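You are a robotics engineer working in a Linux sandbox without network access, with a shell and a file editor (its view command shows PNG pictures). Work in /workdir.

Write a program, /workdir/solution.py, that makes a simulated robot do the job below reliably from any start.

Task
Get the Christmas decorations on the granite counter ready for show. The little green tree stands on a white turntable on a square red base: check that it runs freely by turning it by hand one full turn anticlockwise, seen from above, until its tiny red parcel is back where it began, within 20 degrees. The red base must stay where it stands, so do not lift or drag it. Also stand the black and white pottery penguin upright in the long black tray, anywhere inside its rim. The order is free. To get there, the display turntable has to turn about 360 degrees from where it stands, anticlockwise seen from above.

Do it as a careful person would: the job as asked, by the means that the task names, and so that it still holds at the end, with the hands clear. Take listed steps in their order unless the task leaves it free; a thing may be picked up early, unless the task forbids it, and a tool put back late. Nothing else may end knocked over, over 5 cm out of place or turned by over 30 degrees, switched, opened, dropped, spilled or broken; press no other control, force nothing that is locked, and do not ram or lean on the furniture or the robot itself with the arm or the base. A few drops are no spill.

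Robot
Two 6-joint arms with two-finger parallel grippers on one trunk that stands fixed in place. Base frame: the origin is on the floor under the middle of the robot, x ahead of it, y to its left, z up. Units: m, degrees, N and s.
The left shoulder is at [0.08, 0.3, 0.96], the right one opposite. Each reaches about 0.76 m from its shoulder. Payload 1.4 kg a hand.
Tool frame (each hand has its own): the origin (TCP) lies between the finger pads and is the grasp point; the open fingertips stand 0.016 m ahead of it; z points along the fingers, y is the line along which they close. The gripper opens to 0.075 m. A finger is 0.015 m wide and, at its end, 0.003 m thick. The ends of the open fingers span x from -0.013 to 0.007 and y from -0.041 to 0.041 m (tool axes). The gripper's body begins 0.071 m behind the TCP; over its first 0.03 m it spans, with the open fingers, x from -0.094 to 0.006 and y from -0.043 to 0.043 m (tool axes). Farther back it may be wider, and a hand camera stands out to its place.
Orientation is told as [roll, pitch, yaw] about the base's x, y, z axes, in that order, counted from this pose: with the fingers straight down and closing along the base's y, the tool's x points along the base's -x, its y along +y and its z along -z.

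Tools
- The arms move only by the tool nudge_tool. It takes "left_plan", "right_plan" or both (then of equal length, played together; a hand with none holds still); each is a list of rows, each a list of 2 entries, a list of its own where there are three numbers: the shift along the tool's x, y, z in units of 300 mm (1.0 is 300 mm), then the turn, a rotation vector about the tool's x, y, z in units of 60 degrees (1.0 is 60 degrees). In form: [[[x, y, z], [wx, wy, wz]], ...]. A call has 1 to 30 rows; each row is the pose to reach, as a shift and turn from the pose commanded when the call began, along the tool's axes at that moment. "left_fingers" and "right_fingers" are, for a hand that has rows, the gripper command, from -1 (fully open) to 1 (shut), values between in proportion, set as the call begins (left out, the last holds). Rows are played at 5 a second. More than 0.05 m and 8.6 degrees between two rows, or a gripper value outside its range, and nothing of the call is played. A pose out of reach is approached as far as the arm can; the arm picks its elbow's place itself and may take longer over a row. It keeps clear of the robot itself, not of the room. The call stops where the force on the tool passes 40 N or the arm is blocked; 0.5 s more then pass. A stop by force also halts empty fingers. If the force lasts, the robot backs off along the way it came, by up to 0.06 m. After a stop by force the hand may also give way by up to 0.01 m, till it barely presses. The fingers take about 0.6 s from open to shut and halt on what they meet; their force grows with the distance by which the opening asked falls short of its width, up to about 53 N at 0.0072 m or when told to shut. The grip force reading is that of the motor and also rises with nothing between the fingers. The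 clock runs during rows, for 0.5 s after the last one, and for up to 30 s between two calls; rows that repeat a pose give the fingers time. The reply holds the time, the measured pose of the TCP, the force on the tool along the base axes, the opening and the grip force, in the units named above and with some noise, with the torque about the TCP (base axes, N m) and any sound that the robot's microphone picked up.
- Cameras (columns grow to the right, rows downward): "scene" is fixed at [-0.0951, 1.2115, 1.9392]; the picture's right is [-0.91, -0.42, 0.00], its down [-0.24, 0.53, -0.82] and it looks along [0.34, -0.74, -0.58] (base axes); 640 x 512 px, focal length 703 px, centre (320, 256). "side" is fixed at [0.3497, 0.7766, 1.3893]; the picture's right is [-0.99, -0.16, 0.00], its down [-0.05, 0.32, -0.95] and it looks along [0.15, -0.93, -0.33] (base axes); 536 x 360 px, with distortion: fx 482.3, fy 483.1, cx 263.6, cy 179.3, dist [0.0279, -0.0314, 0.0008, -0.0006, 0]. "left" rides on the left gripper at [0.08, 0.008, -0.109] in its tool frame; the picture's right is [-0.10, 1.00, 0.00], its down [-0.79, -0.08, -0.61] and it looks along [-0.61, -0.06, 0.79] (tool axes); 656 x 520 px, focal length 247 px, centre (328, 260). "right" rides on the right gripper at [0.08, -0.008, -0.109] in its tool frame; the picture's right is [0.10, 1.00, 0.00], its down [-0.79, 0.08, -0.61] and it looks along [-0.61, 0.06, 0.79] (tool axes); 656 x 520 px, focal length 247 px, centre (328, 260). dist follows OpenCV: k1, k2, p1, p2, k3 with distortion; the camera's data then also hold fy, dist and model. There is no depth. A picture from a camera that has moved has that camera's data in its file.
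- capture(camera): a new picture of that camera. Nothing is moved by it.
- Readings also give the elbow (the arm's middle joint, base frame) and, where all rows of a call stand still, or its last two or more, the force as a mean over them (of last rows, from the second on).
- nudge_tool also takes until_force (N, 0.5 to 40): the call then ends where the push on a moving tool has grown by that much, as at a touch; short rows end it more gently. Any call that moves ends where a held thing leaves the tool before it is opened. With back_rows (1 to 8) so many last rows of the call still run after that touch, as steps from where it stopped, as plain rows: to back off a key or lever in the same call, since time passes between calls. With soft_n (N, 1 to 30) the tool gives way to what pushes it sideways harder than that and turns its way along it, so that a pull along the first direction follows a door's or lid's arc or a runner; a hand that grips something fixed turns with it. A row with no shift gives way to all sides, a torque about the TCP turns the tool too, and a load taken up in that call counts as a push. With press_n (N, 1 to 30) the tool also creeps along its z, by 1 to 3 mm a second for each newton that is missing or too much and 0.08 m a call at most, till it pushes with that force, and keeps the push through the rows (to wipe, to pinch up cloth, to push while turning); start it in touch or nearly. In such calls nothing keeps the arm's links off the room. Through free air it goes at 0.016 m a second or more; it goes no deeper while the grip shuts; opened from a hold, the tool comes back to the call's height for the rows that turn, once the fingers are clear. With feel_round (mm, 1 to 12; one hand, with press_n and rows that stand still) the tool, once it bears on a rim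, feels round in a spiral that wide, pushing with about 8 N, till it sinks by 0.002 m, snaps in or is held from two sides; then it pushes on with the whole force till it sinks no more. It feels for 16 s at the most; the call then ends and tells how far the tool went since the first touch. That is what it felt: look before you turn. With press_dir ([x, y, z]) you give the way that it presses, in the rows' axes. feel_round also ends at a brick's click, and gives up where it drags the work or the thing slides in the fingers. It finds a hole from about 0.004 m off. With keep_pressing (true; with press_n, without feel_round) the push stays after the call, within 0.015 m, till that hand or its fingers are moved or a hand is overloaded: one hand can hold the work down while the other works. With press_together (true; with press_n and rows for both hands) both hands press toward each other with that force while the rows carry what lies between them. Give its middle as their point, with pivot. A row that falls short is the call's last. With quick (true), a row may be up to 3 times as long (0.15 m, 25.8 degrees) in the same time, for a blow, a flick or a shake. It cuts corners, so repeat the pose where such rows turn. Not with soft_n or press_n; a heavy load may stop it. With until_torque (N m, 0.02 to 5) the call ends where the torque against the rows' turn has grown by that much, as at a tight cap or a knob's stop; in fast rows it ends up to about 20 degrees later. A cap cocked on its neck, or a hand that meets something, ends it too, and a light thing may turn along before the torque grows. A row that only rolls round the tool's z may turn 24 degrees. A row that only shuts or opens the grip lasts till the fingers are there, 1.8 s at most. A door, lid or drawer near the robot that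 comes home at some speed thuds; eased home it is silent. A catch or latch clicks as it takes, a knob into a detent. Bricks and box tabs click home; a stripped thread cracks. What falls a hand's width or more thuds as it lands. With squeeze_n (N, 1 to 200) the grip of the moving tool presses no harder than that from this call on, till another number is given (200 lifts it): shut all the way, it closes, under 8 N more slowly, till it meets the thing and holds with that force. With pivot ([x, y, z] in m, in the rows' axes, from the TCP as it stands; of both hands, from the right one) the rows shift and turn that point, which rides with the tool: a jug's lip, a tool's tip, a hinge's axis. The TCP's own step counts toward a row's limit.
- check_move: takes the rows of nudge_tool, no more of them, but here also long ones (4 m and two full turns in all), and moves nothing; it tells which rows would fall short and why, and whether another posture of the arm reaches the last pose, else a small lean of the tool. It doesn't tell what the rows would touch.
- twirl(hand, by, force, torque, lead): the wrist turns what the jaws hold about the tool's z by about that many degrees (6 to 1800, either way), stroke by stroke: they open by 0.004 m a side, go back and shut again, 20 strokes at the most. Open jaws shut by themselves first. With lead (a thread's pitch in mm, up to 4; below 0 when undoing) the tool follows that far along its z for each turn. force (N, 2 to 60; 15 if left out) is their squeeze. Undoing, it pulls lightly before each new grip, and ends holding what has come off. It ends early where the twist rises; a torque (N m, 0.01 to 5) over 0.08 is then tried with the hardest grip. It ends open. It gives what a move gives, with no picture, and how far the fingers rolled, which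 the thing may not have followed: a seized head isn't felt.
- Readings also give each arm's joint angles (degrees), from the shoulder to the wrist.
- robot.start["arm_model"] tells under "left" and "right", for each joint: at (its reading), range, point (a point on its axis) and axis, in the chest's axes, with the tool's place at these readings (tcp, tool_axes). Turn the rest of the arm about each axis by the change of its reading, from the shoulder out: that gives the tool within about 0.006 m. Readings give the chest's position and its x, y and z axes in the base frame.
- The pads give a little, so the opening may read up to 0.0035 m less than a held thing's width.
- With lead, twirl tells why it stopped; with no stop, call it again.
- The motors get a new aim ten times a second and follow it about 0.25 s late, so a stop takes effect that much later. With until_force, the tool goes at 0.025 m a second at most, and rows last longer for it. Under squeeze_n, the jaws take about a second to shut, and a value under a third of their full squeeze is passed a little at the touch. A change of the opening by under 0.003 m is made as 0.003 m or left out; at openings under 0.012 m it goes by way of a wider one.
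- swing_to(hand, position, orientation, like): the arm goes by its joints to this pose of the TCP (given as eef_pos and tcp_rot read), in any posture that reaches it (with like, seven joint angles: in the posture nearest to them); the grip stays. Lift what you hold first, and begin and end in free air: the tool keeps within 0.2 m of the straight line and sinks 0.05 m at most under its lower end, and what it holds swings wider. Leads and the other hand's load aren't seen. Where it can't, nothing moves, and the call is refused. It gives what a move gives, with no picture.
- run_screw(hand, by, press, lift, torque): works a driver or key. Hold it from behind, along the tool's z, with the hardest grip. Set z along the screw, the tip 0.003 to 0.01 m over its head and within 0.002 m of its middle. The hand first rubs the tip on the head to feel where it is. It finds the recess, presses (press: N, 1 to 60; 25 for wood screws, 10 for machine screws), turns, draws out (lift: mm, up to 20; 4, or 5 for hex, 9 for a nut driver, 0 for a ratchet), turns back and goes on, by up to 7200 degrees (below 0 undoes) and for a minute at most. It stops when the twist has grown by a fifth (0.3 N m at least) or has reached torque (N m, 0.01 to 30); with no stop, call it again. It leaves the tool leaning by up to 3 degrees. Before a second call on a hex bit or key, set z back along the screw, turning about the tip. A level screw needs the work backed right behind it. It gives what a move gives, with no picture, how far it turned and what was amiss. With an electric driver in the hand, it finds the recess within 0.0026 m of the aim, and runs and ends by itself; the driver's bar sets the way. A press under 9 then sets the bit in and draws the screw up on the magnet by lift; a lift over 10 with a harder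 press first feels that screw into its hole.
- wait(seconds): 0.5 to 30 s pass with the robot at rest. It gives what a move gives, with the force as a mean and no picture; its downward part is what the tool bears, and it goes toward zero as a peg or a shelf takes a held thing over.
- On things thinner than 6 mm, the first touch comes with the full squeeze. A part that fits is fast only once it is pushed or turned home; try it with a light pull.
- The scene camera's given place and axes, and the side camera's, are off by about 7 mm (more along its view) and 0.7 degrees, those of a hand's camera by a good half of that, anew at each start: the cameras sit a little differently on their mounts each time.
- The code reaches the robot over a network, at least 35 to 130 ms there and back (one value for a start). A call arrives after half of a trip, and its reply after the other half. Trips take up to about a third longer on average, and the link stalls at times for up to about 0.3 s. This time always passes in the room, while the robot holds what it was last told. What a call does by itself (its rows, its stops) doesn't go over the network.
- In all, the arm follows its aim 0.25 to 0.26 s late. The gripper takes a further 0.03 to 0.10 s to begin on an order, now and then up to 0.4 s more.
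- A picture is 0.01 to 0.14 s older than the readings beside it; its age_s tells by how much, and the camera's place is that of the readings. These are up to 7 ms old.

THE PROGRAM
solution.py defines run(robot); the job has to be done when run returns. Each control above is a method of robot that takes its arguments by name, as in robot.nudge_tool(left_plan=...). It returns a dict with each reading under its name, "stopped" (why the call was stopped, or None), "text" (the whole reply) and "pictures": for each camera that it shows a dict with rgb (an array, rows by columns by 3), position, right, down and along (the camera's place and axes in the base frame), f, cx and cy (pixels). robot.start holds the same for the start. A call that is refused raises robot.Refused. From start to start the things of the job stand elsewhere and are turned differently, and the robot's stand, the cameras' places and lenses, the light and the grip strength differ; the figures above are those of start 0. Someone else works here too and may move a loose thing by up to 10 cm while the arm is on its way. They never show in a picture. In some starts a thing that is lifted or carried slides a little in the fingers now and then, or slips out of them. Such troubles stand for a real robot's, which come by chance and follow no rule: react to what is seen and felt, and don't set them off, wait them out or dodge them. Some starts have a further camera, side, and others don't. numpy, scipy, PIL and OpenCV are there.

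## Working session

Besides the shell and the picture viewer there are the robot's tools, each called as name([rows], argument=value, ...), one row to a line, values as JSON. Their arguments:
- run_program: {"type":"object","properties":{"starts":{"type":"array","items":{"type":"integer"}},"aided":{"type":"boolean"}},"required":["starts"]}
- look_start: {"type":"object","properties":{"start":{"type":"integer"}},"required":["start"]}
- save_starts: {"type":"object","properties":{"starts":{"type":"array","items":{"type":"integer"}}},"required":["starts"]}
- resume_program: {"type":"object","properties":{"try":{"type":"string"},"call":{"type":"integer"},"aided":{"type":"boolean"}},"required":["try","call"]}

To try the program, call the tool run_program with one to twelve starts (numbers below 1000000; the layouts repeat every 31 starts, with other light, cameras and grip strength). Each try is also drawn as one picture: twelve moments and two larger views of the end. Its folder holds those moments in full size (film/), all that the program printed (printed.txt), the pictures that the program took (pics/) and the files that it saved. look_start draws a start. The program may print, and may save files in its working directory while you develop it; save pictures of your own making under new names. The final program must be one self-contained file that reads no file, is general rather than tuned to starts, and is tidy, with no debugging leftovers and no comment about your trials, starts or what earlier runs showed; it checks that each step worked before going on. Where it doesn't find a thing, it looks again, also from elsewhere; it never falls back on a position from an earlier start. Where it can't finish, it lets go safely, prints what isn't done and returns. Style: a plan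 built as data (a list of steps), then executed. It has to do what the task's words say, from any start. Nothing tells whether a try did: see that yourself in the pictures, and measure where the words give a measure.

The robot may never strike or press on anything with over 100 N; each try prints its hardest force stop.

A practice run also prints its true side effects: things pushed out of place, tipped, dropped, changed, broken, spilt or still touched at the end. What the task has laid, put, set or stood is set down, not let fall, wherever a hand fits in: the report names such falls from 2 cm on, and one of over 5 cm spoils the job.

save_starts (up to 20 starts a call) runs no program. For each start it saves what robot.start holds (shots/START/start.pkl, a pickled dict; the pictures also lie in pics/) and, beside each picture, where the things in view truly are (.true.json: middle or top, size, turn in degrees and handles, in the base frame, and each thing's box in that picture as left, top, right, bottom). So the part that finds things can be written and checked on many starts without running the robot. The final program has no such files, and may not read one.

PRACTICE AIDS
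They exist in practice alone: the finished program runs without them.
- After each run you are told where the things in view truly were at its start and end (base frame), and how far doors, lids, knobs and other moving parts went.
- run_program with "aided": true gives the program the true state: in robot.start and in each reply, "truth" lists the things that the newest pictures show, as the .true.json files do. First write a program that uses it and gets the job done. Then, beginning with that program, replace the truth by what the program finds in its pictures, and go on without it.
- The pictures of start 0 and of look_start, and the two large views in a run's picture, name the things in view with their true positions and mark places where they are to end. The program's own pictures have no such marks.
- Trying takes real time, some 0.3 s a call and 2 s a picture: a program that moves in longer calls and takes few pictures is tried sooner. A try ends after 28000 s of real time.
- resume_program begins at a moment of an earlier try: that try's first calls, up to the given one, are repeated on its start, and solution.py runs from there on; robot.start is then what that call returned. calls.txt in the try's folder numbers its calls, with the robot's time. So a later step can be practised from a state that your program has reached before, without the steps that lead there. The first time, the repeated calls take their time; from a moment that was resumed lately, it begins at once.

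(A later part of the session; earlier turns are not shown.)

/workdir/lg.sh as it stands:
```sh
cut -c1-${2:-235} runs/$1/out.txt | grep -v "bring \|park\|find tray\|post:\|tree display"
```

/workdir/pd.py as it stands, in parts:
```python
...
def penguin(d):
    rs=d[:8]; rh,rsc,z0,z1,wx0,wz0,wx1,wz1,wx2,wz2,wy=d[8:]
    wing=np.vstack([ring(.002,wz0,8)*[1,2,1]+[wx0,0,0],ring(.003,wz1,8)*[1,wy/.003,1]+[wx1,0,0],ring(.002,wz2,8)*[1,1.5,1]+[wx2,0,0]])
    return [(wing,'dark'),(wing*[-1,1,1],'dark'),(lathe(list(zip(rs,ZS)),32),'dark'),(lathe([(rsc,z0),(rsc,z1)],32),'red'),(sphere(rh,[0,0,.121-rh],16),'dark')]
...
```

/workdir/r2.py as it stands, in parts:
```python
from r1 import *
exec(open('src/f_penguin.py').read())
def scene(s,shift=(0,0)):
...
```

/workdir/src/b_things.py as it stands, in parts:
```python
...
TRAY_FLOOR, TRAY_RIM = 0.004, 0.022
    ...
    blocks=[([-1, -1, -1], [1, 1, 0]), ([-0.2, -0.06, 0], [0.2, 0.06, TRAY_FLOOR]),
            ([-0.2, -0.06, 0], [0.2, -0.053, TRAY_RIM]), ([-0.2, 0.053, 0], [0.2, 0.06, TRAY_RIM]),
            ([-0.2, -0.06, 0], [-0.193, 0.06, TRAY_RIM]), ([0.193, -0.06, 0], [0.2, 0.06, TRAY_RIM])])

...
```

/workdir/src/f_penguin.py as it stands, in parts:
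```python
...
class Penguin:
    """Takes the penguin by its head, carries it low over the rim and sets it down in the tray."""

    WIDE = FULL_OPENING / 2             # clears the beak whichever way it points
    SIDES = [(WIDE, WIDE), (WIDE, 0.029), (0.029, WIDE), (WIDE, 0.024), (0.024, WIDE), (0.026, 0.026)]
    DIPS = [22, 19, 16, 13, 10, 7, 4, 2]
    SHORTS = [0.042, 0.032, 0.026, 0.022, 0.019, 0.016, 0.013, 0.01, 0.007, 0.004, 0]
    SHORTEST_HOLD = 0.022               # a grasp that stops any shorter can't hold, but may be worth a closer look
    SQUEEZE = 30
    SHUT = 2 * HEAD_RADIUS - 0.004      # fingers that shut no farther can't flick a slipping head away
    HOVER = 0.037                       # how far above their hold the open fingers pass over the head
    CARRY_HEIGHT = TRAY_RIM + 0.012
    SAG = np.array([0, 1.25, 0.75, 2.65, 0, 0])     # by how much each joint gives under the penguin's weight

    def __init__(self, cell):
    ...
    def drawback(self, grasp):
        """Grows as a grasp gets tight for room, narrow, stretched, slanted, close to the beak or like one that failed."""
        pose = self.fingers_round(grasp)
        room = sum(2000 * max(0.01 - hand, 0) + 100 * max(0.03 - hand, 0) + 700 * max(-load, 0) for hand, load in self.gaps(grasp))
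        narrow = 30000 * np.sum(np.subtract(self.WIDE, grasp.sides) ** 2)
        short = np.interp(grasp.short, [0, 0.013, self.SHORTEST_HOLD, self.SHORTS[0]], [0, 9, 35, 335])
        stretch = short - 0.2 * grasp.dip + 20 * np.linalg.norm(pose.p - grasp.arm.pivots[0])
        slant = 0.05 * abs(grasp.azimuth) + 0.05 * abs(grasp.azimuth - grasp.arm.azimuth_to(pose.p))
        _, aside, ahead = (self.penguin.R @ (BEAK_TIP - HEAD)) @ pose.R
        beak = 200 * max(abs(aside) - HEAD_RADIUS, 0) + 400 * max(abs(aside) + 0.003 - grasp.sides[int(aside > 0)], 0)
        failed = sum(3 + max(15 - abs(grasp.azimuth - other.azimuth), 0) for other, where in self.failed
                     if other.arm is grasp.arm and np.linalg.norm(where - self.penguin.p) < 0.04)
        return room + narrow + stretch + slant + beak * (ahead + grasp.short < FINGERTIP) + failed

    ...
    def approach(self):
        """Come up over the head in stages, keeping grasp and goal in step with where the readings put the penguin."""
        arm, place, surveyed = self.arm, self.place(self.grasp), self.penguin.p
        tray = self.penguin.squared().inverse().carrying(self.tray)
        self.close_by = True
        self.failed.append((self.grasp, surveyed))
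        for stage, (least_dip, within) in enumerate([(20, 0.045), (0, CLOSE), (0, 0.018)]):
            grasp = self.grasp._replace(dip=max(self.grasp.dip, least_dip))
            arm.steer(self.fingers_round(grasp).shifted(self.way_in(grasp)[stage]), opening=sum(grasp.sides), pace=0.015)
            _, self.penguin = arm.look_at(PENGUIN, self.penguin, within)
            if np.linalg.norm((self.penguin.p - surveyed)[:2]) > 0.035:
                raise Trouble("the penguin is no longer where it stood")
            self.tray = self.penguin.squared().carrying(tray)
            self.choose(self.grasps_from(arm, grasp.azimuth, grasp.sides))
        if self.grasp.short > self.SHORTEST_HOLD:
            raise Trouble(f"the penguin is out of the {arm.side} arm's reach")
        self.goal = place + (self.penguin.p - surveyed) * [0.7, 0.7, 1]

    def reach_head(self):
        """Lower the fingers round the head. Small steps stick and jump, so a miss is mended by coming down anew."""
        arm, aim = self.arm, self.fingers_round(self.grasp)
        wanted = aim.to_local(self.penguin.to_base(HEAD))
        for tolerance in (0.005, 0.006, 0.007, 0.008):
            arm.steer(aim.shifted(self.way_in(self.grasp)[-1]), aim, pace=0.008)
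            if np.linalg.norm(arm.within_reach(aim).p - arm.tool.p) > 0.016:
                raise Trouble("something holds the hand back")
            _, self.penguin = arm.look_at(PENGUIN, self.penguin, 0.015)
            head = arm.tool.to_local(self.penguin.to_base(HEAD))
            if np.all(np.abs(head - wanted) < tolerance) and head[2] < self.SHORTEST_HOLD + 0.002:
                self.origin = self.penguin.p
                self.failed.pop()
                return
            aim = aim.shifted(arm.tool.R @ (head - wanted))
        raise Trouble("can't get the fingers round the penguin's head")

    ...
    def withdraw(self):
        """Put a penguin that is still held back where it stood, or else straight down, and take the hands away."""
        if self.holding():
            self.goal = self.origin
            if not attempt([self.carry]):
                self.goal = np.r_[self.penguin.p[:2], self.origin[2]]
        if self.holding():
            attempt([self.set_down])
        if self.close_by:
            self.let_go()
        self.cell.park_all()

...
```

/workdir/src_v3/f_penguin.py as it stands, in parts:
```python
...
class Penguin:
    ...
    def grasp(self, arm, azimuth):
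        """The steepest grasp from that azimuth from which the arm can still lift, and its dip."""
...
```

```bash
cd /workdir && cat src/c_vision.py src/e_turn.py; cat dev.py x9.py x3.py
```

```text
# ---------------------------------------------------------------- seeing

Sighting = namedtuple("Sighting", "pose quality length")     # the share of the outline that fits, and its length


def ramp(values, low, high):
    return np.clip((values - low) / (high - low), 0, 1)


class View:
    """A picture, taken from a camera whose axes are the picture's right, down and along."""

    def __init__(self, picture, camera, in_front=()):
        self.camera = camera
        self.focal = picture["f"]
        self.centre = np.array([picture["cx"], picture["cy"]]) - 0.5
        self.rgb = np.asarray(picture["rgb"])[..., :3].astype(np.float32)
        self.size = np.array(self.rgb.shape[1::-1])
        self.hidden = cv2.dilate(self.silhouette(in_front), np.ones((7, 7), np.uint8)) > 0
        r, g, b = cv2.split(cv2.GaussianBlur(self.rgb, (0, 0), 0.7))
        log_r, log_g, log_b = np.log([r + 10, g + 10, b + 10])
        granite = self.project(COUNTER_TOP)
        granite = granite[self.shows(granite)]
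        warmth, wood = (tint / max(np.percentile(self.pick(tint, granite) if len(granite) > 30 else tint, 60), 10)
                        for tint in (r - b, (r + g) / 2 - b / 2))
        white = ramp(b / np.median(g[~self.hidden]), 1.3, 2.2) * ramp(log_b - log_r, -0.65, -0.45)
        red, green = ramp(log_r - 2 * log_g + log_b, 0.2, 0.55), ramp(log_g - log_r, 0, 0.2)
        black = ramp(warmth, 0.85, 0.5) * (1 - green)
        self.colours = {"red": red, "green": green, "black": black, "pied": np.maximum(black, white) * (1 - red),
                        "wood": ramp(cv2.GaussianBlur(wood, (0, 0), 1.5), 1.2, 1.7),
                        "gold": ramp(log_g - log_b, 0.35, 0.6) * ramp(log_r - log_g, -0.1, 0.05)}
        self.contrasts = {"red": [np.maximum(r - 2 * g + b, 0)], "green": [np.maximum(2 * g - r - b, 0)], "white": [b],
                          "grey": [b - r], "black": [40 * ramp(warmth, 0.95, 0.35)], "wood": [30 * wood],
                          "glossy": [np.maximum(70 * ramp(warmth, 1.3, 0), 50 * white), -25 * log_r]}

    def project(self, points):
        local = self.camera.to_local(points)
        return self.centre + self.focal * local[..., :2] / np.maximum(local[..., 2:], 1e-3)

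    def rays(self, pixels):
        return normalised(np.column_stack([(pixels - self.centre) / self.focal, np.ones(len(pixels))]) @ self.camera.R.T)

    def silhouette(self, solids):
        mask = np.zeros(self.size[::-1], np.uint8)
        for solid in solids:
            cv2.fillConvexPoly(mask, cv2.convexHull(np.round(self.project(solid)).astype(np.int32)), 1)
        return mask

    def pick(self, image, pixels):
        index = np.clip(np.round(pixels).astype(int), 0, self.size - 1)
        return image[index[..., 1], index[..., 0]]

    def shows(self, pixels, border=0):
        return ((pixels > border) & (pixels < self.size - 1 - border)).all(-1) & ~self.pick(self.hidden, pixels)

    def edges(self, colour, pixels, normals, reach):
        """Where the colour falls off most within reach along each normal, and how steeply."""
        steps = np.arange(-reach - 2.5, reach + 2.51, 0.5)
        line = pixels[:, None] + steps[:, None] * normals[:, None]
        values = [map_coordinates(image, [line[..., 1], line[..., 0]], order=1, mode="nearest") for image in self.contrasts[colour]]
        kernel = np.array([0.3, 0.7, 1, 1, 0, -1, -1, -0.7, -0.3]) / 3
        fall = np.lib.stride_tricks.sliding_window_view(values, len(kernel), axis=-1).dot(kernel).max(0)
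        steps = steps[4:-4]
        best = np.argmax((fall * np.exp(-0.5 * (steps / (1.5 * reach)) ** 2))[:, 1:-1], axis=1) + 1
        before, peak, after = (fall[np.arange(len(pixels)), best + k] for k in (-1, 0, 1))
        offset = steps[best] + 0.5 * np.clip(0.5 * (before - after) / np.minimum(before - 2 * peak + after, -1e-6), -1, 1)
        return pixels + normals * offset[:, None], peak


def calibrate(picture, tool, opening):
    """The hand camera's true pose in the tool frame, from where the open fingers appear in it."""
    axes = Rotation.from_matrix(np.array([picture[key] for key in ("right", "down", "along")]).T).as_matrix()
    view = View(picture, Pose(tool.to_local(picture["position"]), tool.R.T @ axes))
    counts = [14, 5, 3, 2, 7, 16]
    points = np.vstack([a + (b - a) * (np.arange(n)[:, None] + 0.5) / n
                        for a, b, n in zip(FINGER_EDGE, FINGER_EDGE[1:], counts)])
    points = both_sides(points + [0, opening / 2, 0])
    tangents = both_sides(np.repeat(np.diff(FINGER_EDGE, axis=0), counts, axis=0))
    outward = np.repeat([1, -1], sum(counts))[:, None]
    spread = np.repeat([0.006, 0.012], 3)

    def seen(model, change):
        return view.project(Pose(change[:3], turn(change[3:])).to_base(model))

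    change = np.zeros(6)
    for reach in (22, 16, 10, 6, 4, 3, 2, 2):
        pixels = seen(points, change)
        normals = normalised(seen(points + 0.01 * tangents, change) - pixels)[:, ::-1] * [1, -1] * outward
        targets, strength = view.edges("grey", pixels, normals, reach)
        clear = strength > 15
        change = least_squares(lambda x: np.r_[((seen(points, x) - targets) * normals).sum(1)[clear], x / spread],
                               change, loss="cauchy", f_scale=0.3 * reach, x_scale=1e-3).x
    if np.mean(clear & (np.linalg.norm(targets - pixels, axis=1) < 1)) < 0.5:
        return view.camera
    fingers = Pose(change[:3], turn(change[3:]))
    return Pose(fingers.to_local(view.camera.p), fingers.R.T @ view.camera.R)


def outline(view, thing, pose):
    """The thing's visible outline: for each part its colour, points on it and outward normals."""
    eye = pose.to_local(view.camera.p)
    parts = sorted(thing.parts, key=lambda part: round(part[0].mean(0)[:2] @ eye[:2], 6))
    labels = np.full(view.size[::-1], -1, np.int8)
    hulls = []
    for k, (points, _) in enumerate(parts):
        pixels = np.clip(view.project(pose.to_base(points)), -3000, 3000)
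        order = cv2.convexHull(pixels.astype(np.float32), returnPoints=False)[:, 0]
        cv2.fillConvexPoly(labels, np.round(pixels[order] * 16).astype(np.int32), k, shift=4)
        hulls.append((points[order], pixels[order]))
    for k, (points, corners) in enumerate(hulls):
        colour = parts[k][1]
        sides = np.roll(corners, -1, axis=0) - corners
        lengths = np.linalg.norm(sides, axis=1) + 1e-9
        starts = np.r_[0, np.cumsum(lengths)]
        marks = np.arange(1.5, starts[-1], 3.0)
        side = np.searchsorted(starts, marks, "right") - 1
        share = ((marks - starts[side]) / lengths[side])[:, None]
        samples = points[side] + share * (np.roll(points, -1, axis=0) - points)[side]
        pixels = view.project(pose.to_base(samples))
        normals = normalised(sides[side])[:, ::-1] * [1, -1]
        normals *= np.sign(((pixels - corners.mean(0)) * normals).sum(1))[:, None]
        beyond = view.pick(labels, pixels + 2 * normals)
        alike = [i for i, part in enumerate(parts) if part[1] == colour]
        keep = (view.shows(pixels, 4) & (view.pick(labels, pixels - 1.5 * normals) == k)
                & (beyond < k) & ~np.isin(beyond, alike))
        if colour and keep.any():
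            yield colour, samples[keep], normals[keep]


def fit(view, thing, guess, reaches, shift=0.02, lean=4.0, spin=10.0):
    """Lay the thing's outline on the picture's edges, about within shift, lean and spin of the guess."""
    spread = np.r_[np.broadcast_to(shift, 3), np.radians([lean, lean, spin])]
    change, quality = np.zeros(6), 0.0

    def posed(x):
        return Pose(guess.p + x[:3], guess.R @ turn(x[3:]))

    def misfit(x):
        return ((view.project(posed(x).to_base(points)) - targets) * normals).sum(1)

    for reach in reaches:
        found = [(samples, out, *view.edges(colour, view.project(posed(change).to_base(samples)), out, reach))
                 for colour, samples, out in outline(view, thing, posed(change))]
        if sum(len(part[0]) for part in found) < 20:
            return Sighting(guess, 0.0, 0.0)
        points, normals, targets, strength = (np.concatenate(column) for column in zip(*found))
        clear = strength > 6
        for _ in range(4):
            error = misfit(change)
            slope = np.stack([(misfit(change + 1e-6 * e) - error) / 1e-6 for e in np.eye(6)], axis=1)
            weight = clear / (1 + (error / (0.3 * reach)) ** 2) / max(1, 0.5 * reach) ** 2
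            change = change - np.linalg.solve(slope.T @ (weight[:, None] * slope) + np.diag(spread ** -2.0),
                                              slope.T @ (weight * error) + change / spread ** 2)
        quality = np.mean(clear & (np.abs(error) < 1.5))
    return Sighting(posed(change), quality, len(points) * np.linalg.norm(view.camera.to_local(posed(change).to_base(thing.anchor))))


def facing(rays, axis):
    """Frames with z along the axis and x as nearly along each ray as can be."""
    across = normalised(np.cross(axis, rays))
    return np.stack([np.cross(across, axis), across, np.broadcast_to(axis, across.shape)], axis=-1)


def likeness(view, thing, origins, frames):
    """From 0 to 1 for each pose: how well the colours at the thing's probes agree."""
    score = np.ones(len(origins))
    for k, (points, colour, wanted) in enumerate(thing.probes):
        pixels = view.project(origins[:, None] + points @ frames.transpose(0, 2, 1))
        shown = view.shows(pixels)
        agree = view.pick(view.colours[colour], pixels)
        agree = np.where(shown, agree if wanted else 1 - agree, 0.3 if k == 0 else 0.6)
        score *= agree.mean(1)
    return score


def likeness_at(view, thing, pose):
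    ray = pose.to_base(thing.anchor) - view.camera.p
    frames = facing(ray[None], pose.R[:, 2]) if thing.round else pose.R[None]
    return likeness(view, thing, pose.p[None], frames)[0]


def candidates(view, thing, near, within):
    """The few poses on the counter whose colours agree best."""
    usable = (view.colours[thing.probes[0][1]] > 0.5) & ~view.hidden
    rays = view.rays(np.argwhere(usable[::thing.stride, ::thing.stride])[:, ::-1] * thing.stride)
    ranges = 0.09 * 1.05 ** np.arange(44)
    anchors = view.camera.p + rays[:, None] * ranges[:, None]
    ray, step = np.nonzero((np.abs(anchors[..., 2] - thing.anchor[2] - COUNTER_HEIGHT) < 0.025 + 0.08 * ranges)
                           & (np.linalg.norm((anchors - near)[..., :2], axis=-1) < within + 0.03))
    if not len(ray):
        return []
    choices = [facing(rays[ray], UP)] if thing.round else \
        [np.broadcast_to(yaw(a), (len(ray), 3, 3)) for a in range(0, thing.repeat, 10)]
    origins = [anchors[ray, step] - frames @ thing.anchor for frames in choices]
    scores = np.concatenate([likeness(view, thing, *each) for each in zip(origins, choices)])
    origins, frames, best = np.concatenate(origins), np.concatenate(choices), []
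    while len(best) < 3 and scores.max() > 0.12:
        k = np.argmax(scores)
        best.append(Pose(origins[k], frames[k]))
        scores[np.linalg.norm(origins - origins[k], axis=1) < 0.03] = 0
    return best


def follow(view, thing, expected, quality=0.3, **leeway):
    """The thing's pose if it is very nearly where it is expected, or None."""
    sighting = max((fit(view, thing, expected, wide + (9, 6, 4, 3, 2, 2), **leeway) for wide in ((), (20, 14))),
                   key=lambda s: s.quality)
    return sighting.pose if sighting.quality > quality and likeness_at(view, thing, sighting.pose) > 0.12 else None


def find(view, thing, near=UP, within=np.inf):
    """The thing's pose, sought all over the picture or within a distance of a point, or None."""
    spins, reaches = (range(0, thing.repeat, 30), (10, 7, 5, 3, 2)) if thing.round else ([0], (16, 12, 9, 6, 4, 3, 2))
    sightings = [fit(view, thing, Pose(pose.p, pose.R @ yaw(spin)), reaches, spin=15)
                 for pose in candidates(view, thing, near, within) for spin in spins]
    sightings = [s for s in sightings if s.quality > 0.4 and likeness_at(view, thing, s.pose) > 0.15]
    if not sightings:
        return None
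    return max(sightings, key=lambda s: s.length * s.quality ** 2 * likeness_at(view, thing, s.pose)).pose


def parcel_angle(view, display):
    """The red parcel's bearing on the display, from both parcels against the disc and the tree, or None."""
    tree = view.silhouette([display.to_base(cone) for cone in TREE]) > 0
    backdrop = cv2.erode(view.silhouette([display.to_base(DISC)]) | tree, np.ones((3, 3), np.uint8)) & ~view.hidden
    eye = display.to_local(view.camera.p)
    angles = np.arange(0, 360, 1.5)
    score = np.zeros(len(angles))
    for colour, parcel in PARCELS.items():
        before = (backdrop * (2 * view.colours[colour] - 1)).astype(np.float32)
        behind = before * ~tree
        for k, angle in enumerate(angles):
            corners = parcel @ yaw(angle).T
            middle = corners.mean(0)
            evidence = before if (eye - middle)[:2] @ middle[:2] > 0 else behind
            mask = view.silhouette([display.to_base(corners)])
            score[k] += cv2.mean(evidence, mask)[0] * cv2.countNonZero(mask)
    if score.max() < 0.15 * (0.012 * view.focal / np.linalg.norm(eye)) ** 2:
        return None
    best = angles[np.argmax(score)]
    offsets = wrap(angles - best)
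    return best + np.average(offsets, weights=np.maximum(score - 0.8 * score.max(), 0) * (abs(offsets) < 30))


def standing_on(view, penguin, plane, height):
    """The penguin fitted anew as standing at a height in the plane's frame, which fixes its range."""
    eye, head = plane.to_local(view.camera.p), plane.to_local(penguin.to_base(HEAD))
    foot = eye + (head - eye) * (height + HEAD[2] - eye[2]) / (head[2] - eye[2]) - HEAD
    guess = Pose(plane.to_base(foot), plane.R @ yaw(bearing(plane.R.T @ penguin.R[:, 0])))
    return fit(view, PENGUIN, guess, (4, 3, 2, 2), shift=(0.02, 0.02, 0.001), lean=1).pose


def post_near(view, counter, point):
    """The upright that stands on the counter within a hand's length of the point, or None."""
    steps = np.arange(-0.15, 0.15, 0.005)
    feet = counter.to_base(counter.to_local(point) * [1, 1, 0] + grid(steps, steps, [0]))
    scores = likeness(view, POST, feet, np.broadcast_to(counter.R, (len(feet), 3, 3)))
    return follow(view, POST, Pose(feet[np.argmax(scores)], counter.R), 0.7, shift=(0.02, 0.02, 0.001), lean=2, spin=1)


# ---------------------------------------------------------------- turning the turntable

class Turntable:
    """Pinches the tree's top tier lightly and swings the hand round it, as often as a full turn takes."""

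    TIER_RADIUS, TIER_HEIGHT = CONES[-1][:2]
    SQUEEZE = 10
    TOLERANCE = 5

    def __init__(self, cell):
        self.cell = cell
        self.arm = self.dip = self.span = self.end = None
        self.display = self.stand = self.first_angle = None
        self.turned = 0.0

    def pose(self, azimuth, back=0.0):
        """The tool's pose with the tier between the pads, or that far back from it."""
        R = self.display.R @ pointing(azimuth - bearing(self.display.R[:, 0]), self.dip)
        return Pose(self.display.to_base(self.TIER_HEIGHT * UP) - R @ (PAD + [0, 0, back]), R)

    def before_tree(self, back):
        return self.arm.within_reach(self.pose(self.end, back))

    def swing(self, tool, angle, display_at_end):
        """Go round the tree, which the arm's readings put in a slightly different place from each side."""
        around = self.display.inverse().carrying(tool)
        self.arm.steer(*[self.display.toward(display_at_end, share).carrying(Pose(np.zeros(3), yaw(share * angle))).carrying(around)
                         for share in np.linspace(0, 1, int(abs(angle) / 5) + 2)[1:]])

    def adopt(self, display):
        """Keep the frame of the square base turned the same way from one sighting to the next."""
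        before = 0 if self.display is None else bearing(self.display.R[:, 0])
        self.display = Pose(display.p, display.R @ yaw(90 * round((before - bearing(display.R[:, 0])) / 90)))

    def look(self, within=CLOSE):
        view, display = self.arm.look_at(DISPLAY, self.display, within)
        self.adopt(display)
        return view

    def find_display(self):
        _, (display,) = self.cell.seek([DISPLAY], [self.cell.left, self.cell.right])
        self.adopt(display)
        arms = [self.cell.left, self.cell.right][::1 if display.p[1] > 0 else -1]
        for self.dip, self.span in ((35, 76), (30, 76), (30, 63), (26, 63), (22, 63), (15, 47)):
            for self.arm in arms:
                middle = self.arm.azimuth_to(display.p)
                self.end = middle + self.span / 2
                if self.arm.reaches(*[self.pose(azimuth).shifted(0.026 * heading(middle))
                                      for azimuth in (self.end - self.span, self.end)]):
                    return
        raise Trouble("the turntable is out of reach")

    def reach_tree(self):
        self.cell.bring(self.arm, self.before_tree(0.13), FULL_OPENING)
        self.look(within=0.06)
        self.arm.move(self.before_tree(0.055))
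        self.look()
        self.arm.move(self.pose(self.end), pace=0.012)
        self.measure(0)
        self.stand = self.display

    def measure(self, expected):
        """Update how far the disc has turned; `expected` is the change since the last measure."""
        self.turned += expected
        angle = parcel_angle(self.look(), self.display)
        if angle is None:
            self.arm.move(self.before_tree(0.055))
            angle = parcel_angle(self.look(), self.display)
            self.arm.move(self.pose(self.end), pace=0.012)
        if angle is None:
            raise Trouble("can't make out the parcels")
        if self.first_angle is None:
            self.first_angle = angle
        self.turned += wrap(angle - self.first_angle - self.turned)

    def pinch(self):
        """Shut the fingers on the tier from both sides alike, so that the light base isn't pushed."""
        arm = self.arm
        self.look()
        aside = arm.tool.to_local(self.display.to_base(self.TIER_HEIGHT * UP))[1]
        if abs(aside) > 0.002:
            arm.move(arm.aim.shifted(aside * arm.aim.R[:, 1]))
        arm.set_fingers(0, squeeze_n=self.SQUEEZE)
        if abs(arm.opening - 2 * self.TIER_RADIUS) > 0.012:
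            raise Trouble("the fingers have missed the tree's top tier")
        self.look()

    def stroke(self, angle):
        """Swing back with open fingers, pinch, and swing forward by the angle."""
        self.swing(self.pose(self.end), -angle, self.display)
        self.pinch()
        self.swing(self.arm.tool, angle, self.stand)
        self.arm.set_fingers(FULL_OPENING)
        self.measure(angle)

    def turn_round(self):
        for _ in range(12):
            remaining = 360 - self.turned
            if abs(remaining) < self.TOLERANCE:
                return
            self.stroke(max(remaining / np.ceil(abs(remaining) / self.span), -8))
        raise Trouble(f"the turntable has turned by {self.turned:.0f} degrees")

    def check_base(self):
        shift = np.linalg.norm((self.display.p - self.stand.p)[:2])
        print(f"The turntable has turned by {self.turned:.0f} degrees; its base is {1000 * shift:.0f} mm from where it stood.")

    def withdraw(self):
        if self.arm in self.cell.raised:
            self.arm.set_fingers(FULL_OPENING)
            self.arm.steer(self.arm.tool.shifted(0.045 * UP - 0.08 * heading(bearing(self.arm.tool.R[:, 2]))), pace=0.015)
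        self.cell.park_all()




# ---- development logging (not part of the final program)
import pickle, builtins, traceback
np.set_printoptions(precision=4,suppress=True,linewidth=200)
_f=open('out.txt','w'); _LOG=[]; _TRUTH={}
def dbg(*a): builtins.print(*a,file=_f,flush=True)
def print(*a): dbg('>>>',*a); builtins.print(*a)
def _step():
    return '/'.join(f.name for f in traceback.extract_stack() if f.name in dir(Turntable)+dir(Penguin)+dir(Cell) and not f.name.startswith('_'))
class _Proxy:
    def __init__(s,r): s._r=r; s.start=r.start; s.Refused=r.Refused; s.n=0
    def __getattr__(s,k):
        def call(**kw):
            r=getattr(s._r,k)(**kw); s.n+=1; s.last=r
            for t in r.get('truth') or []: _TRUTH[t['name']]=t
            return r
        return call
_play=Arm.play
def _logplay(self,poses,options):
    try: _play(self,poses,options)
    finally:
        r=self.cell.readings; h=self.side; T=self.tool; A=poses[-1]
        dbg(f"#{self.cell.robot.n} t={r['t']} {_step()} {h[0]} at {T.p} dip {np.degrees(np.arcsin(-T.R[2,2])):.0f} az {bearing(T.R[:,2]):.0f} lag {((T.p-A.p)*1000).round(1)} {np.degrees(turn_between(A.R,T.R)).round(1)} F {r[h+'_wrist_force']} w {r[h+'_width']} g {r[h+'_grasp_force']} el {r[h+'_joint angles'][3]}",r['stopped'] or '',*[l for l in r['text'].split('\n') if 'sound' in l or 'heard' in l])
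Arm.play=_logplay
_look=Arm.look
def _loglook(self):
    v=_look(self); v.arm=self
    _LOG.append((_step(),self.side,dict(self.cell.readings,**self.cell.robot.last),self.cell.robot.n)); return v
Arm.look=_loglook
def _logged(fn,name):
    def g(view,thing,*a,**k):
        p=fn(view,thing,*a,**k); T=_TRUTH.get({'tree display':'turning tree display','penguin':'pottery penguin','tray':'long black tray'}.get(thing.name),{})
        s=f"    {name} {thing.name}: "
        if p is None: s+='NONE'
        else:
            s+=f"{p.p} tilt {np.degrees(np.arccos(p.R[2,2])):.0f} q {fit(view,thing,p,(2,)).quality:.2f} l {likeness_at(view,thing,p):.2f}"
            if thing is PENGUIN: s+=f" yaw {wrap(bearing(p.R[:,0])+90):.0f} head in tool {((view.arm.tool.to_local(p.to_base(HEAD)))*1000).round(1)}"
            if thing is DISPLAY: s+=f" tier in tool {((view.arm.tool.to_local(p.to_base([0,0,.1276])))*1000).round(1)}"
        dbg(s,'| true',T.get('centre'),T.get('yaw'),T.get('tilt')); return p
    return g
find=_logged(find,'find'); follow=_logged(follow,'follow')
_measure=Turntable.measure
def _logmeasure(self,*a):
    _measure(self,*a); dbg(f"    TURNED {self.turned:.1f} true",_TRUTH.get('display turntable',{}).get('now'),'base',_TRUTH.get('turning tree display',{}).get('centre'),_TRUTH.get('turning tree display',{}).get('tilt'))
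Turntable.measure=_logmeasure
_move=Arm.move
_run=run
def run(robot):
    pickle.dump(robot.start,open('start.pkl','wb'))
    try: _run(_Proxy(robot))
    finally: pickle.dump(_LOG,open('log.pkl','wb'))
_choose=Penguin.choose_grasp
def _logchoose(self,arms):
    _choose(self,arms); g=self.grasp; P=self.neighbours.get(POST.name)
    dbg(f"    GRASP {self.arm.side} az {g.azimuth:.0f} dip {g.dip} short {g.short} gaps {(1000*np.array(self.gaps(g))).round().T.ravel()} sides {g.sides} penguin {self.penguin.p} yaw {bearing(self.penguin.R[:,0])+90:.0f} place {self.place(g)} post",P and (self.tray.squared().carrying(P[1]).p-self.penguin.p).round(3))
Penguin.choose_grasp=_logchoose


_plan=make_plan
def make_plan(cell): return [_plan(cell)[1]._replace(tries=3)]
_Cell=Cell
def _resumed(robot):
    import glob
    want=np.array(robot.start['left_eef_pos']+robot.start['right_eef_pos']); t=robot.start['t']
    d=[f for f in open('/workdir/resume_from.txt').read().split() if f"t={t} " in open(f'/workdir/runs/{f}/out.txt').read()][0]
    class R: pass
    r=R(); r.start=pickle.load(open(f"/workdir/shots/{d.split('start')[1]}/start.pkl",'rb')); cell=_Cell(r); cell.robot=robot; cell.readings=robot.start
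    for a in (cell.left,cell.right): a.aim=a.tool
    pickle.dump(r.start,open('start.pkl','wb'))
    return cell
_run0=_run
def _run(robot):
    global Cell
    cell=_resumed(robot); plan=make_plan(cell); job=plan[0]
    for _ in range(job.tries):
        ok=attempt(job.steps); attempt([job.back_off])
        if ok: break


_plan=make_plan
def make_plan(cell): return [_plan(cell)[1]._replace(tries=3)]
```

```bash
cd /workdir && sh lg.sh 030_start26 215; echo; sh lg.sh 029_start21 215; ls runs/031_start2 runs/031_start2/pics
```

```text
    find penguin: [ 0.7762 -0.0161  0.9595] tilt 1 q 0.98 l 0.81 yaw -148 head in tool [-221.4   70.9  365.8] | true [0.738, -0.011, 0.994] -157.0 0
    GRASP left az -30 dip 2 short 0.022 gaps [ -3. 106.  12.   8. 158.  19.] sides (0.0375, 0.0375) penguin [ 0.7655 -0.0213  0.9621] yaw 209 place [0.6113 0.0677 0.9598] post [-0.005 -0.056  0.001]
    find penguin: [ 0.7442 -0.0056  0.9032] tilt 5 q 0.89 l 0.69 yaw -156 head in tool [-75.2  -4.6 342.8] | true [0.738, -0.011, 0.994] -157.0 0
    GRASP left az -42 dip 13 short 0.016 gaps [ 15.  61.  13.   8. 127.  27.] sides (0.0375, 0.0375) penguin [ 0.7289 -0.0025  0.914 ] yaw 200 place [0.5914 0.1209 0.9208] post [-0.008 -0.052 -0.002]
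#8 t=129.5 approach l at [0.6311 0.0771 1.0616] dip 23 az -42 lag [-4.4 -0.8 -6. ] [-0.3  1.7  0.3] F [-5.5, 0.4, -1.5] w 0.0748 g 0.1 el 64.3 
    find penguin: [ 0.7461 -0.0096  0.9175] tilt 3 q 0.94 l 0.50 yaw -157 head in tool [-18.   12.2 154.2] | true [0.738, -0.011, 0.994] -157.0 0
#10 t=135.4 approach l at [0.6988 0.0303 1.0536] dip 5 az -42 lag [-1.8  2.9 -4.7] [-0.1  1.   0.2] F [-4.5, 3.2, 0.6] w 0.0748 g 0.1 el 58.1 
    follow penguin: NONE | true [0.785, 0.036, 0.994] -151.0 0
    find penguin: [0.7991 0.0367 0.9219] tilt 2 q 0.91 l 0.22 yaw -151 head in tool [23.5 69.5 74.8] | true [0.785, 0.036, 0.994] -151.0 0
>>> Approach: the penguin is no longer where it stood.
#12 t=141.9 withdraw/let_go l at [0.6549 0.0701 1.0992] dip 6 az -43 lag [  3.1  -2.2 -16.7] [-0.2  2.2  0.1] F [6.2, -2.1, 1.0] w 0.0748 g 0.1 el 72.1 
    find penguin: [0.8139 0.0246 0.964 ] tilt 2 q 1.00 l 0.93 yaw -146 head in tool [-254.   107.2  395. ] | true [0.785, 0.036, 0.994] -151.0 0
>>> Survey: the penguin is out of reach.
    find penguin: [0.8095 0.0243 0.9651] tilt 1 q 1.00 l 0.87 yaw -144 head in tool [-252.3  107.3  391.8] | true [0.785, 0.036, 0.994] -151.0 0
>>> Survey: the penguin is out of reach.

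    find penguin: NONE | true [0.801, -0.11, 0.994] 8.0 0
    find penguin: [ 0.8212 -0.0937  0.9558] tilt 0 q 0.95 l 0.85 yaw 1 head in tool [-161.9 -210.2  343.7] | true [0.801, -0.11, 0.994] 8.0 0
    GRASP right az 6 dip 4 short 0.042 gaps [ -7. 149.  26.   8. 168.  51.] sides (0.0375, 0.0375) penguin [ 0.8214 -0.0926  0.9565] yaw -6 place [ 0.6172 -0.114   0.9522] post [-0.066 -0.114 -0.004]
    find penguin: [ 0.8172 -0.1021  0.955 ] tilt 1 q 0.95 l 0.76 yaw 3 head in tool [-161.5   -2.2  342. ] | true [0.801, -0.11, 0.994] 8.0 0
    GRASP right az 6 dip 4 short 0.042 gaps [ -9. 148.  26.   8. 168.  49.] sides (0.0375, 0.0375) penguin [ 0.8202 -0.1009  0.9541] yaw 7 place [ 0.6138 -0.1226  0.9523] post [-0.067 -0.113 -0.002]
#8 t=60.6 approach r at [ 0.6682 -0.1199  1.116 ] dip 19 az 5 lag [-2.1 -2.1 -6.3] [ 0.3  1.  -0.3] F [-6.6, -2.7, -3.0] w 0.0747 g 0.0 el 49.7 
    find penguin: [ 0.8077 -0.1106  0.9518] tilt 3 q 0.92 l 0.78 yaw 0 head in tool [ 15.6  -0.9 148.9] | true [0.801, -0.11, 0.994] 8.0 0
#10 t=68.7 approach r at [ 0.7332 -0.1206  1.0658] dip 2 az 6 lag [-3.6 -4.1 -7.5] [ 0.1  1.6 -0.4] F [-7.1, -1.9, -0.6] w 0.0747 g 0.0 el 63.1 
    follow penguin: [ 0.8005 -0.112   0.9501] tilt 4 q 0.78 l 0.66 yaw -3 head in tool [12.7  3.6 62.4] | true [0.801, -0.11, 0.994] 8.0 0
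#12 t=73.1 approach r at [ 0.7775 -0.1163  1.0779] dip -1 az 6 lag [-2.7 -2.3 -2.6] [ 0.3  0.2 -0.7] F [-8.9, -2.0, -0.8] w 0.0747 g 0.0 el 34.2 
    follow penguin: [ 0.8021 -0.1109  0.9482] tilt 3 q 0.67 l 0.49 yaw -5 head in tool [29.2  4.3 19.4] | true [0.801, -0.11, 0.994] 8.0 0
#14 t=76.9 reach_head r at [ 0.7867 -0.1145  1.0604] dip -3 az 6 lag [-3.9 -3.4 13.7] [ 0.5 -1.3 -0.4] F [-5.8, -1.3, 2.1] w 0.0747 g 0.1 el 34.4 
    follow penguin: [ 0.7975 -0.1128  0.944 ] tilt 3 q 0.68 l 0.73 yaw -4 head in tool [16.1  3.   5. ] | true [0.801, -0.11, 0.994] 8.0 0
#16 t=82.0 reach_head r at [ 0.7845 -0.1137  1.0504] dip -3 az 5 lag [-2.5 -5.  32.7] [ 1.2 -3.2 -0.6] F [1.0, 0.8, 6.2] w 0.0747 g 0.1 el 40.0 
>>> Reach head: something holds the hand back.
#17 t=88.2 withdraw/let_go r at [ 0.7259 -0.1245  1.0921] dip -2 az 5 lag [  4.   -4.7 -21.2] [-0.5  2.2 -0.4] F [7.1, 1.5, 0.6] w 0.0747 g 0.0 el 66.8 
    find penguin: NONE | true [0.801, -0.11, 0.994] 8.0 0
    find penguin: [ 0.8138 -0.0936  0.9576] tilt 0 q 0.97 l 0.88 yaw 3 head in tool [-158.8 -206.2  337.8] | true [0.801, -0.11, 0.994] 8.0 0
    GRASP right az 18 dip 2 short 0.007 gaps [ -4. 162.  14.   8. 188.  29.] sides (0.029, 0.0375) penguin [ 0.8066 -0.0938  0.9636] yaw -1 place [ 0.6099 -0.1583  0.9473] post [-0.062 -0.11  -0.005]
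    find penguin: [ 0.8221 -0.1017  0.953 ] tilt 2 q 0.97 l 0.64 yaw 4 head in tool [-172.8   21.4  350. ] | true [0.801, -0.11, 0.994] 8.0 0
    GRASP right az 18 dip 2 short 0.007 gaps [ -2. 165.  16.   8. 191.  27.] sides (0.029, 0.0375) penguin [ 0.8041 -0.106   0.9617] yaw 1 place [ 0.6005 -0.1725  0.9527] post [-0.063 -0.109 -0.002]
#26 t=124.9 approach r at [ 0.6747 -0.1321  1.104 ] dip 16 az 17 lag [-3.8 -3.3 -7.5] [ 0.1  1.4 -0.5] F [-12.5, -2.4, -5.3] w 0.066 g 0.0 el 60.9 
    find penguin: [ 0.8082 -0.1107  0.9525] tilt 3 q 0.94 l 0.86 yaw 7 head in tool [ 12.6 -15.7 138.8] | true [0.801, -0.11, 0.994] 8.0 0
#28 t=131.5 approach r at [ 0.7316 -0.1206  1.065 ] dip 2 az 18 lag [-3.5 -3.5 -8.6] [-0.3  1.4 -0.4] F [-7.7, -1.1, -0.9] w 0.066 g 0.0 el 65.5 
    follow penguin: [ 0.8024 -0.1115  0.9508] tilt 3 q 0.87 l 0.66 yaw 7 head in tool [ 11.4 -10.   65.7] | true [0.801, -0.11, 0.994] 8.0 0
#30 t=136.1 approach r at [ 0.7756 -0.108   1.0787] dip 0 az 17 lag [-0.9 -7.1 -2.3] [ 0.3  0.4 -0.3] F [-9.4, -2.2, -1.7] w 0.066 g 0.1 el 34.7 
    follow penguin: [ 0.803 -0.108  0.949] tilt 4 q 0.76 l 0.56 yaw 6 head in tool [29.1 -4.6 20.7] | true [0.801, -0.11, 0.994] 8.0 0
#32 t=140.4 reach_head r at [ 0.7865 -0.1083  1.0544] dip -3 az 18 lag [-2.8 -3.1 19.8] [ 0.8 -2.3 -0.3] F [-8.6, -2.9, 1.7] w 0.066 g 0.1 el 37.0 
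    follow penguin: [ 0.8021 -0.1105  0.9468] tilt 4 q 0.62 l 0.69 yaw 2 head in tool [ 7.5 -4.   8.2] | true [0.801, -0.11, 0.994] 8.0 0
#34 t=146.3 reach_head r at [ 0.7879 -0.1091  1.0538] dip -4 az 18 lag [-1.7 -4.1 26.7] [ 1.  -3.5 -0.5] F [1.4, 0.2, 3.5] w 0.066 g 0.5 el 37.7 
    follow penguin: [ 0.7996 -0.1119  0.9455] tilt 3 q 0.69 l 0.63 yaw 5 head in tool [ 8.1 -2.8  6. ] | true [0.801, -0.11, 0.995] 8.0 0
#36 t=151.5 reach_head r at [ 0.787  -0.1098  1.0541] dip -5 az 17 lag [ 0.1 -5.1 30.3] [ 1.1 -4.2 -0.7] F [7.8, 1.9, 5.4] w 0.066 g 0.0 el 40.2 
>>> Reach head: something holds the hand back.
#37 t=157.7 withdraw/let_go r at [ 0.7303 -0.1313  1.096 ] dip -3 az 17 lag [  2.7  -1.4 -21.1] [-0.4  2.2 -0.5] F [7.4, 3.1, 1.2] w 0.066 g 0.0 el 67.7 
    find penguin: NONE | true [0.801, -0.11, 0.994] 8.0 0
    find penguin: [ 0.813 -0.094  0.958] tilt 1 q 0.97 l 0.88 yaw 1 head in tool [-159.5 -206.4  337.8] | true [0.801, -0.11, 0.994] 8.0 0
    GRASP right az 18 dip 2 short 0.013 gaps [-12. 161.  14.   7. 194.  30.] sides (0.0375, 0.0375) penguin [ 0.8162 -0.0958  0.961 ] yaw 0 place [ 0.6212 -0.1619  0.9398] post [-0.056 -0.111 -0.002]
    find penguin: [ 0.8155 -0.1031  0.9556] tilt 2 q 0.95 l 0.49 yaw 4 head in tool [-168.9   13.5  327.6] | true [0.801, -0.11, 0.994] 8.0 0
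    GRASP right az 12 dip 2 short 0.007 gaps [ -2. 158.  14.   8. 182.  36.] sides (0.0375, 0.0375) penguin [ 0.8037 -0.106   0.9618] yaw 2 place [ 0.5996 -0.1497  0.9523] post [-0.064 -0.109 -0.002]
#46 t=193.9 approach r at [ 0.6759 -0.1321  1.106 ] dip 16 az 11 lag [-3.4 -3.2 -5.9] [ 0.2  1.2 -0.5] F [-7.7, -3.0, -2.6] w 0.0747 g 0.1 el 60.0 
    find penguin: [ 0.8077 -0.111   0.9522] tilt 3 q 0.94 l 0.85 yaw 7 head in tool [ 15.   -2.7 139.2] | true [0.801, -0.11, 0.994] 8.0 0
#48 t=199.9 approach r at [ 0.7354 -0.127   1.0707] dip 2 az 12 lag [-2.7 -3.1 -3.3] [ 0.2  0.8 -0.6] F [-2.7, -2.0, -0.4] w 0.0747 g 0.0 el 64.1 
    follow penguin: [ 0.8015 -0.1122  0.95  ] tilt 2 q 0.89 l 0.64 yaw 8 head in tool [18.1  4.2 64.9] | true [0.801, -0.11, 0.994] 8.0 0
#50 t=204.2 approach r at [ 0.7753 -0.1172  1.0784] dip 1 az 12 lag [-1.4 -3.9 -2.4] [ 0.3  0.3 -0.5] F [-9.8, -2.4, -2.4] w 0.0747 g 0.2 el 35.2 
    follow penguin: [ 0.8029 -0.1107  0.9487] tilt 3 q 0.77 l 0.57 yaw 6 head in tool [28.6  3.1 23.5] | true [0.801, -0.11, 0.994] 8.0 0
#52 t=208.2 reach_head r at [ 0.7871 -0.115   1.0452] dip -1 az 12 lag [-3.7 -3.3 10.8] [ 0.3 -0.6 -0.3] F [-16.1, -4.6, -0.6] w 0.0747 g 0.1 el 37.0 
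    follow penguin: [ 0.7999 -0.1118  0.9448] tilt 3 q 0.68 l 0.63 yaw 5 head in tool [-0.2  3.1  7.8] | true [0.801, -0.11, 0.994] 8.0 0
#54 t=211.1 grip r at [ 0.7879 -0.1156  1.0465] dip -1 az 12 lag [-2.9 -3.9 12.1] [ 0.4 -1.  -0.4] F [5.0, 1.4, 5.5] w 0.0534 g 28.7 el 36.7 
    follow penguin: [ 0.8003 -0.1114  0.946 ] tilt 4 q 0.65 l 0.46 yaw 5 head in tool [-0.   6.3  7.6] | true [0.801, -0.109, 0.995] 9.0 1
#56 t=215.2 lift/bring_foot r at [ 0.7806 -0.1193  1.0709] dip 0 az 11 lag [  2.8  -0.9 -56.4] [-1.6  6.5 -0.4] F [-6.4, -0.7, -5.3] w 0.0534 g 28.8 el 34.7 
    follow penguin: [ 0.7904 -0.1155  0.9707] tilt 3 q 0.66 l 0.40 yaw 6 head in tool [-0.6  6.7  8.7] | true [0.793, -0.112, 1.016] 8.0 2
#58 t=218.0 lift/bring_foot r at [ 0.7773 -0.1199  1.0725] dip 1 az 11 lag [  3.5  -3.2 -59.3] [-1.8  7.3 -0.4] F [4.9, 1.3, -1.6] w 0.0534 g 29.4 el 35.4 
    follow penguin: [ 0.7854 -0.1165  0.9723] tilt 3 q 0.68 l 0.38 yaw 6 head in tool [-0.8  6.7  8.8] | true [0.789, -0.114, 1.017] 8.0 3
#60 t=220.9 lift/bring_foot r at [ 0.7755 -0.1185  1.0821] dip 1 az 11 lag [  3.6  -2.7 -51.8] [-1.4  6.4 -0.3] F [12.0, 3.0, -0.4] w 0.0534 g 28.9 el 34.6 
    follow penguin: [ 0.7844 -0.1147  0.9813] tilt 3 q 0.68 l 0.40 yaw 6 head in tool [-0.1  6.4  8. ] | true [0.788, -0.114, 1.026] 8.0 2
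#62 t=227.0 carry/bring_foot r at [ 0.7428 -0.1285  1.0647] dip 2 az 11 lag [  1.8  -3.2 -56.4] [-1.8  7.1 -0.1] F [9.2, 2.9, -1.5] w 0.0534 g 28.5 el 60.7 
#63 t=232.8 carry/bring_foot r at [ 0.6796 -0.1434  1.0698] dip 2 az 11 lag [  2.8  -4.8 -47.7] [-1.6  6.8 -0.4] F [7.2, 1.0, -1.4] w 0.0534 g 29.1 el 87.5 
#64 t=238.6 carry/bring_foot r at [ 0.5859 -0.1619  1.0716] dip 1 az 11 lag [  1.7  -4.3 -40.7] [-1.5  6.5 -0.5] F [4.5, 0.6, -1.6] w 0.0534 g 29.1 el 115.6 
    follow penguin: NONE | true [0.599, -0.158, 1.019] 8.0 2
#66 t=243.3 set_down r at [ 0.5863 -0.1597  1.0488] dip -2 az 12 lag [-2.  -5.1 -8.3] [-0.3  2.3 -0.6] F [-0.7, -0.6, 2.6] w 0.0534 g 28.6 el 120.1 
#67 t=245.1 set_down/lower r at [ 0.5865 -0.16    1.0485] dip -3 az 12 lag [-1.8 -5.4 -3.6] [ 0.   1.2 -0.6] F [-0.8, -0.1, 2.2] w 0.0534 g 28.3 el 120.8 
#68 t=246.8 set_down/lower r at [ 0.5872 -0.1597  1.0481] dip -4 az 12 lag [-1.1 -5.1  1. ] [ 0.3  0.5 -0.6] F [0.4, 0.4, 3.0] w 0.0534 g 28.9 el 121.1 
#69 t=248.6 set_down/lower r at [ 0.5876 -0.1621  1.0484] dip -4 az 11 lag [ 0.4 -2.4  0.3] [ 0.2 -0.1 -0.4] F [0.6, 1.4, 0.4] w 0.0534 g 29.8 el 121.2 
    follow penguin: NONE | true [0.603, -0.155, 0.999] 8.0 0
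#71 t=251.0 let_go r at [ 0.5871 -0.1622  1.0467] dip -4 az 11 lag [-0.1 -2.5 -1.4] [ 0.2  0.1 -0.5] F [2.4, 0.6, 1.1] w 0.075 g 0.1 el 121.4 
#72 t=255.0 let_go r at [ 0.5269 -0.1781  1.0954] dip -3 az 10 lag [ 2.7 -2.8 -6.2] [ 0.   0.6 -0.6] F [4.1, 0.2, 0.0] w 0.075 g 0.1 el 128.7 
    find penguin: [ 0.6148 -0.1455  0.9532] tilt 1 q 0.86 l 0.65 yaw 7 head in tool [-87.2 -19.3 235.6] | true [0.603, -0.156, 0.998] 8.0 0
>>> The penguin stands in the tray, 9 mm from its middle line.
runs/031_start2:
calls.txt
film
film.png
log.pkl
out.txt
pics
printed.txt
solution.py
start.pkl

runs/031_start2/pics:
081_right.json
081_right.png
084_right.json
084_right.png
087_right.json
087_right.png
089_right.json
089_right.png
096_right.json
096_right.png
098_right.json
098_right.png
101_right.json
101_right.png
103_right.json
103_right.png
106_right.json
106_right.png
113_right.json
113_right.png
116_right.json
116_right.png
118_right.json
118_right.png
121_right.json
121_right.png
123_right.json
123_right.png
```

```bash
cd /workdir && rm -rf src_v7 && cp -r src src_v7 && python - <<'EOF'
import re
p='src/f_penguin.py'; s=open(p).read()
s=s.replace("SHORTS = [0.042, 0.032,","SHORTS = [0.07, 0.042, 0.032,")
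s=s.replace("[0, 9, 35, 335])","[0, 9, 35, 755])")
s=s.replace("""        failed = sum(3 + max(15 - abs(grasp.azimuth - other.azimuth), 0) for other, where in self.failed
                     if other.arm is grasp.arm and np.linalg.norm(where - self.penguin.p) < 0.04)""",
"""        failed = sum(3 + max(15 - abs(grasp.azimuth - other.azimuth) - 2 * abs(grasp.dip - other.dip), 0)
                     for other, where in self.failed if other.arm is grasp.arm and np.linalg.norm((where - self.penguin.p)[:2]) < 0.04)""")
s=s.replace("""        self.close_by = True
        self.failed.append((self.grasp, surveyed))
""","""        self.close_by, self.origin = True, None
""")
s=s.replace("""                self.origin = self.penguin.p
                self.failed.pop()
""","""                self.origin = self.penguin.p
""")
s=s.replace('''or else straight down, and take the hands away."""
''','''or else straight down, and take the hands away."""
        if self.close_by and self.origin is None:
            self.failed.append((self.grasp, self.penguin.p))
''')
open(p,'w').write(s)
p='src/b_things.py'; s=open(p).read()
s=s.replace("""            ([-0.2, -0.06, 0], [0.2, -0.053, TRAY_RIM]), ([-0.2, 0.053, 0], [0.2, 0.06, TRAY_RIM]),
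            ([-0.2, -0.06, 0], [-0.193, 0.06, TRAY_RIM]), ([0.193, -0.06, 0], [0.2, 0.06, TRAY_RIM])])""",
"""            ([-0.208, -0.068, 0], [0.208, -0.045, TRAY_RIM]), ([-0.208, 0.045, 0], [0.208, 0.068, TRAY_RIM]),
            ([-0.208, -0.068, 0], [-0.185, 0.068, TRAY_RIM]), ([0.185, -0.068, 0], [0.208, 0.068, TRAY_RIM])])""")
open(p,'w').write(s)
EOF
diff -r src src_v7; cat r2.py; sh mk.sh x9.py; cat resume_from.txt
```

```text
diff -r src/b_things.py src_v7/b_things.py
77,78c77,78
<             ([-0.208, -0.068, 0], [0.208, -0.045, TRAY_RIM]), ([-0.208, 0.045, 0], [0.208, 0.068, TRAY_RIM]),
<             ([-0.208, -0.068, 0], [-0.185, 0.068, TRAY_RIM]), ([0.185, -0.068, 0], [0.208, 0.068, TRAY_RIM])])
---
>             ([-0.2, -0.06, 0], [0.2, -0.053, TRAY_RIM]), ([-0.2, 0.053, 0], [0.2, 0.06, TRAY_RIM]),
>             ([-0.2, -0.06, 0], [-0.193, 0.06, TRAY_RIM]), ([0.193, -0.06, 0], [0.2, 0.06, TRAY_RIM])])
diff -r src/f_penguin.py src_v7/f_penguin.py
20c20
<     SHORTS = [0.07, 0.042, 0.032, 0.026, 0.022, 0.019, 0.016, 0.013, 0.01, 0.007, 0.004, 0]
---
>     SHORTS = [0.042, 0.032, 0.026, 0.022, 0.019, 0.016, 0.013, 0.01, 0.007, 0.004, 0]
86c86
<         short = np.interp(grasp.short, [0, 0.013, self.SHORTEST_HOLD, self.SHORTS[0]], [0, 9, 35, 755])
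---
>         short = np.interp(grasp.short, [0, 0.013, self.SHORTEST_HOLD, self.SHORTS[0]], [0, 9, 35, 335])
91,92c91,92
<         failed = sum(3 + max(15 - abs(grasp.azimuth - other.azimuth) - 2 * abs(grasp.dip - other.dip), 0)
<                      for other, where in self.failed if other.arm is grasp.arm and np.linalg.norm((where - self.penguin.p)[:2]) < 0.04)
---
>         failed = sum(3 + max(15 - abs(grasp.azimuth - other.azimuth), 0) for other, where in self.failed
>                      if other.arm is grasp.arm and np.linalg.norm(where - self.penguin.p) < 0.04)
132c132,133
<         self.close_by, self.origin = True, None
---
>         self.close_by = True
>         self.failed.append((self.grasp, surveyed))
156a158
>                 self.failed.pop()
199,200d200
<         if self.close_by and self.origin is None:
<             self.failed.append((self.grasp, self.penguin.p))
from r1 import *
exec(open('src/f_penguin.py').read())
def scene(s,shift=(0,0)):
    T=geo.truth(s); k='near cupboard left door'
    d=np.array(T[k]['centre'][:2])-[.493,.448] if k in T else np.array(T['left stocking holder']['centre'][:2])-[.245,-.49]
    P=Penguin(cell); at=lambda n,o=0:Pose(np.r_[T[n]['centre'][:2],.934],yaw(T[n]['yaw']+o))
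    P.tray=at('long black tray'); P.penguin=at('pottery penguin',-90).shifted(np.r_[shift,0])
    for th,p in((DISPLAY,at('turning tree display')),(POST,Pose(np.r_[d+[.686,-.0675],.934],np.eye(3)))): P.neighbours[th.name]=th,P.tray.squared().inverse().carrying(p)
    return P
def show(P,tag):
    t=time.process_time(); post=P.tray.squared().carrying(P.neighbours[POST.name][1]).p-P.penguin.p
    try: P.choose_grasp([cell.left,cell.right])
    except Trouble: print(tag,P.penguin.p[:2].round(3),'OUT OF REACH'); return
    g=P.grasp; print(tag,P.penguin.p[:2].round(3),'post',post[:2].round(3),g.arm.side,'az',g.azimuth,'dip',g.dip,'short',g.short,'gaps',(1000*np.array(P.gaps(g))).round().T.ravel(),'sides',g.sides,'place %.2f'%P.tray.to_local(P.place(g))[0],'t %.1f'%(time.process_time()-t))
if __name__=='__main__':
    for s in range(31): show(scene(s),s)
    show(scene(5,(.056,.017)),'5m'); P=scene(21); P.penguin=Pose(np.array([.801,-.11,.934]),P.penguin.R); show(P,'21m'); show(scene(30,(.039,-.086)),'30m'); show(scene(26,(.047,.047)),'26m'); show(scene(2,(.071,-.007)),'2m'); show(scene(7,(.024,.095)),'7m'); show(scene(16,(-.007,.092)),'16m'); show(scene(6,(.084,-.013)),'6m'); show(scene(26,(.075,.036)),'57m')
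020_start6 012_start21 009_start26 009_start2 012_start25 012_start5 018_start13
```

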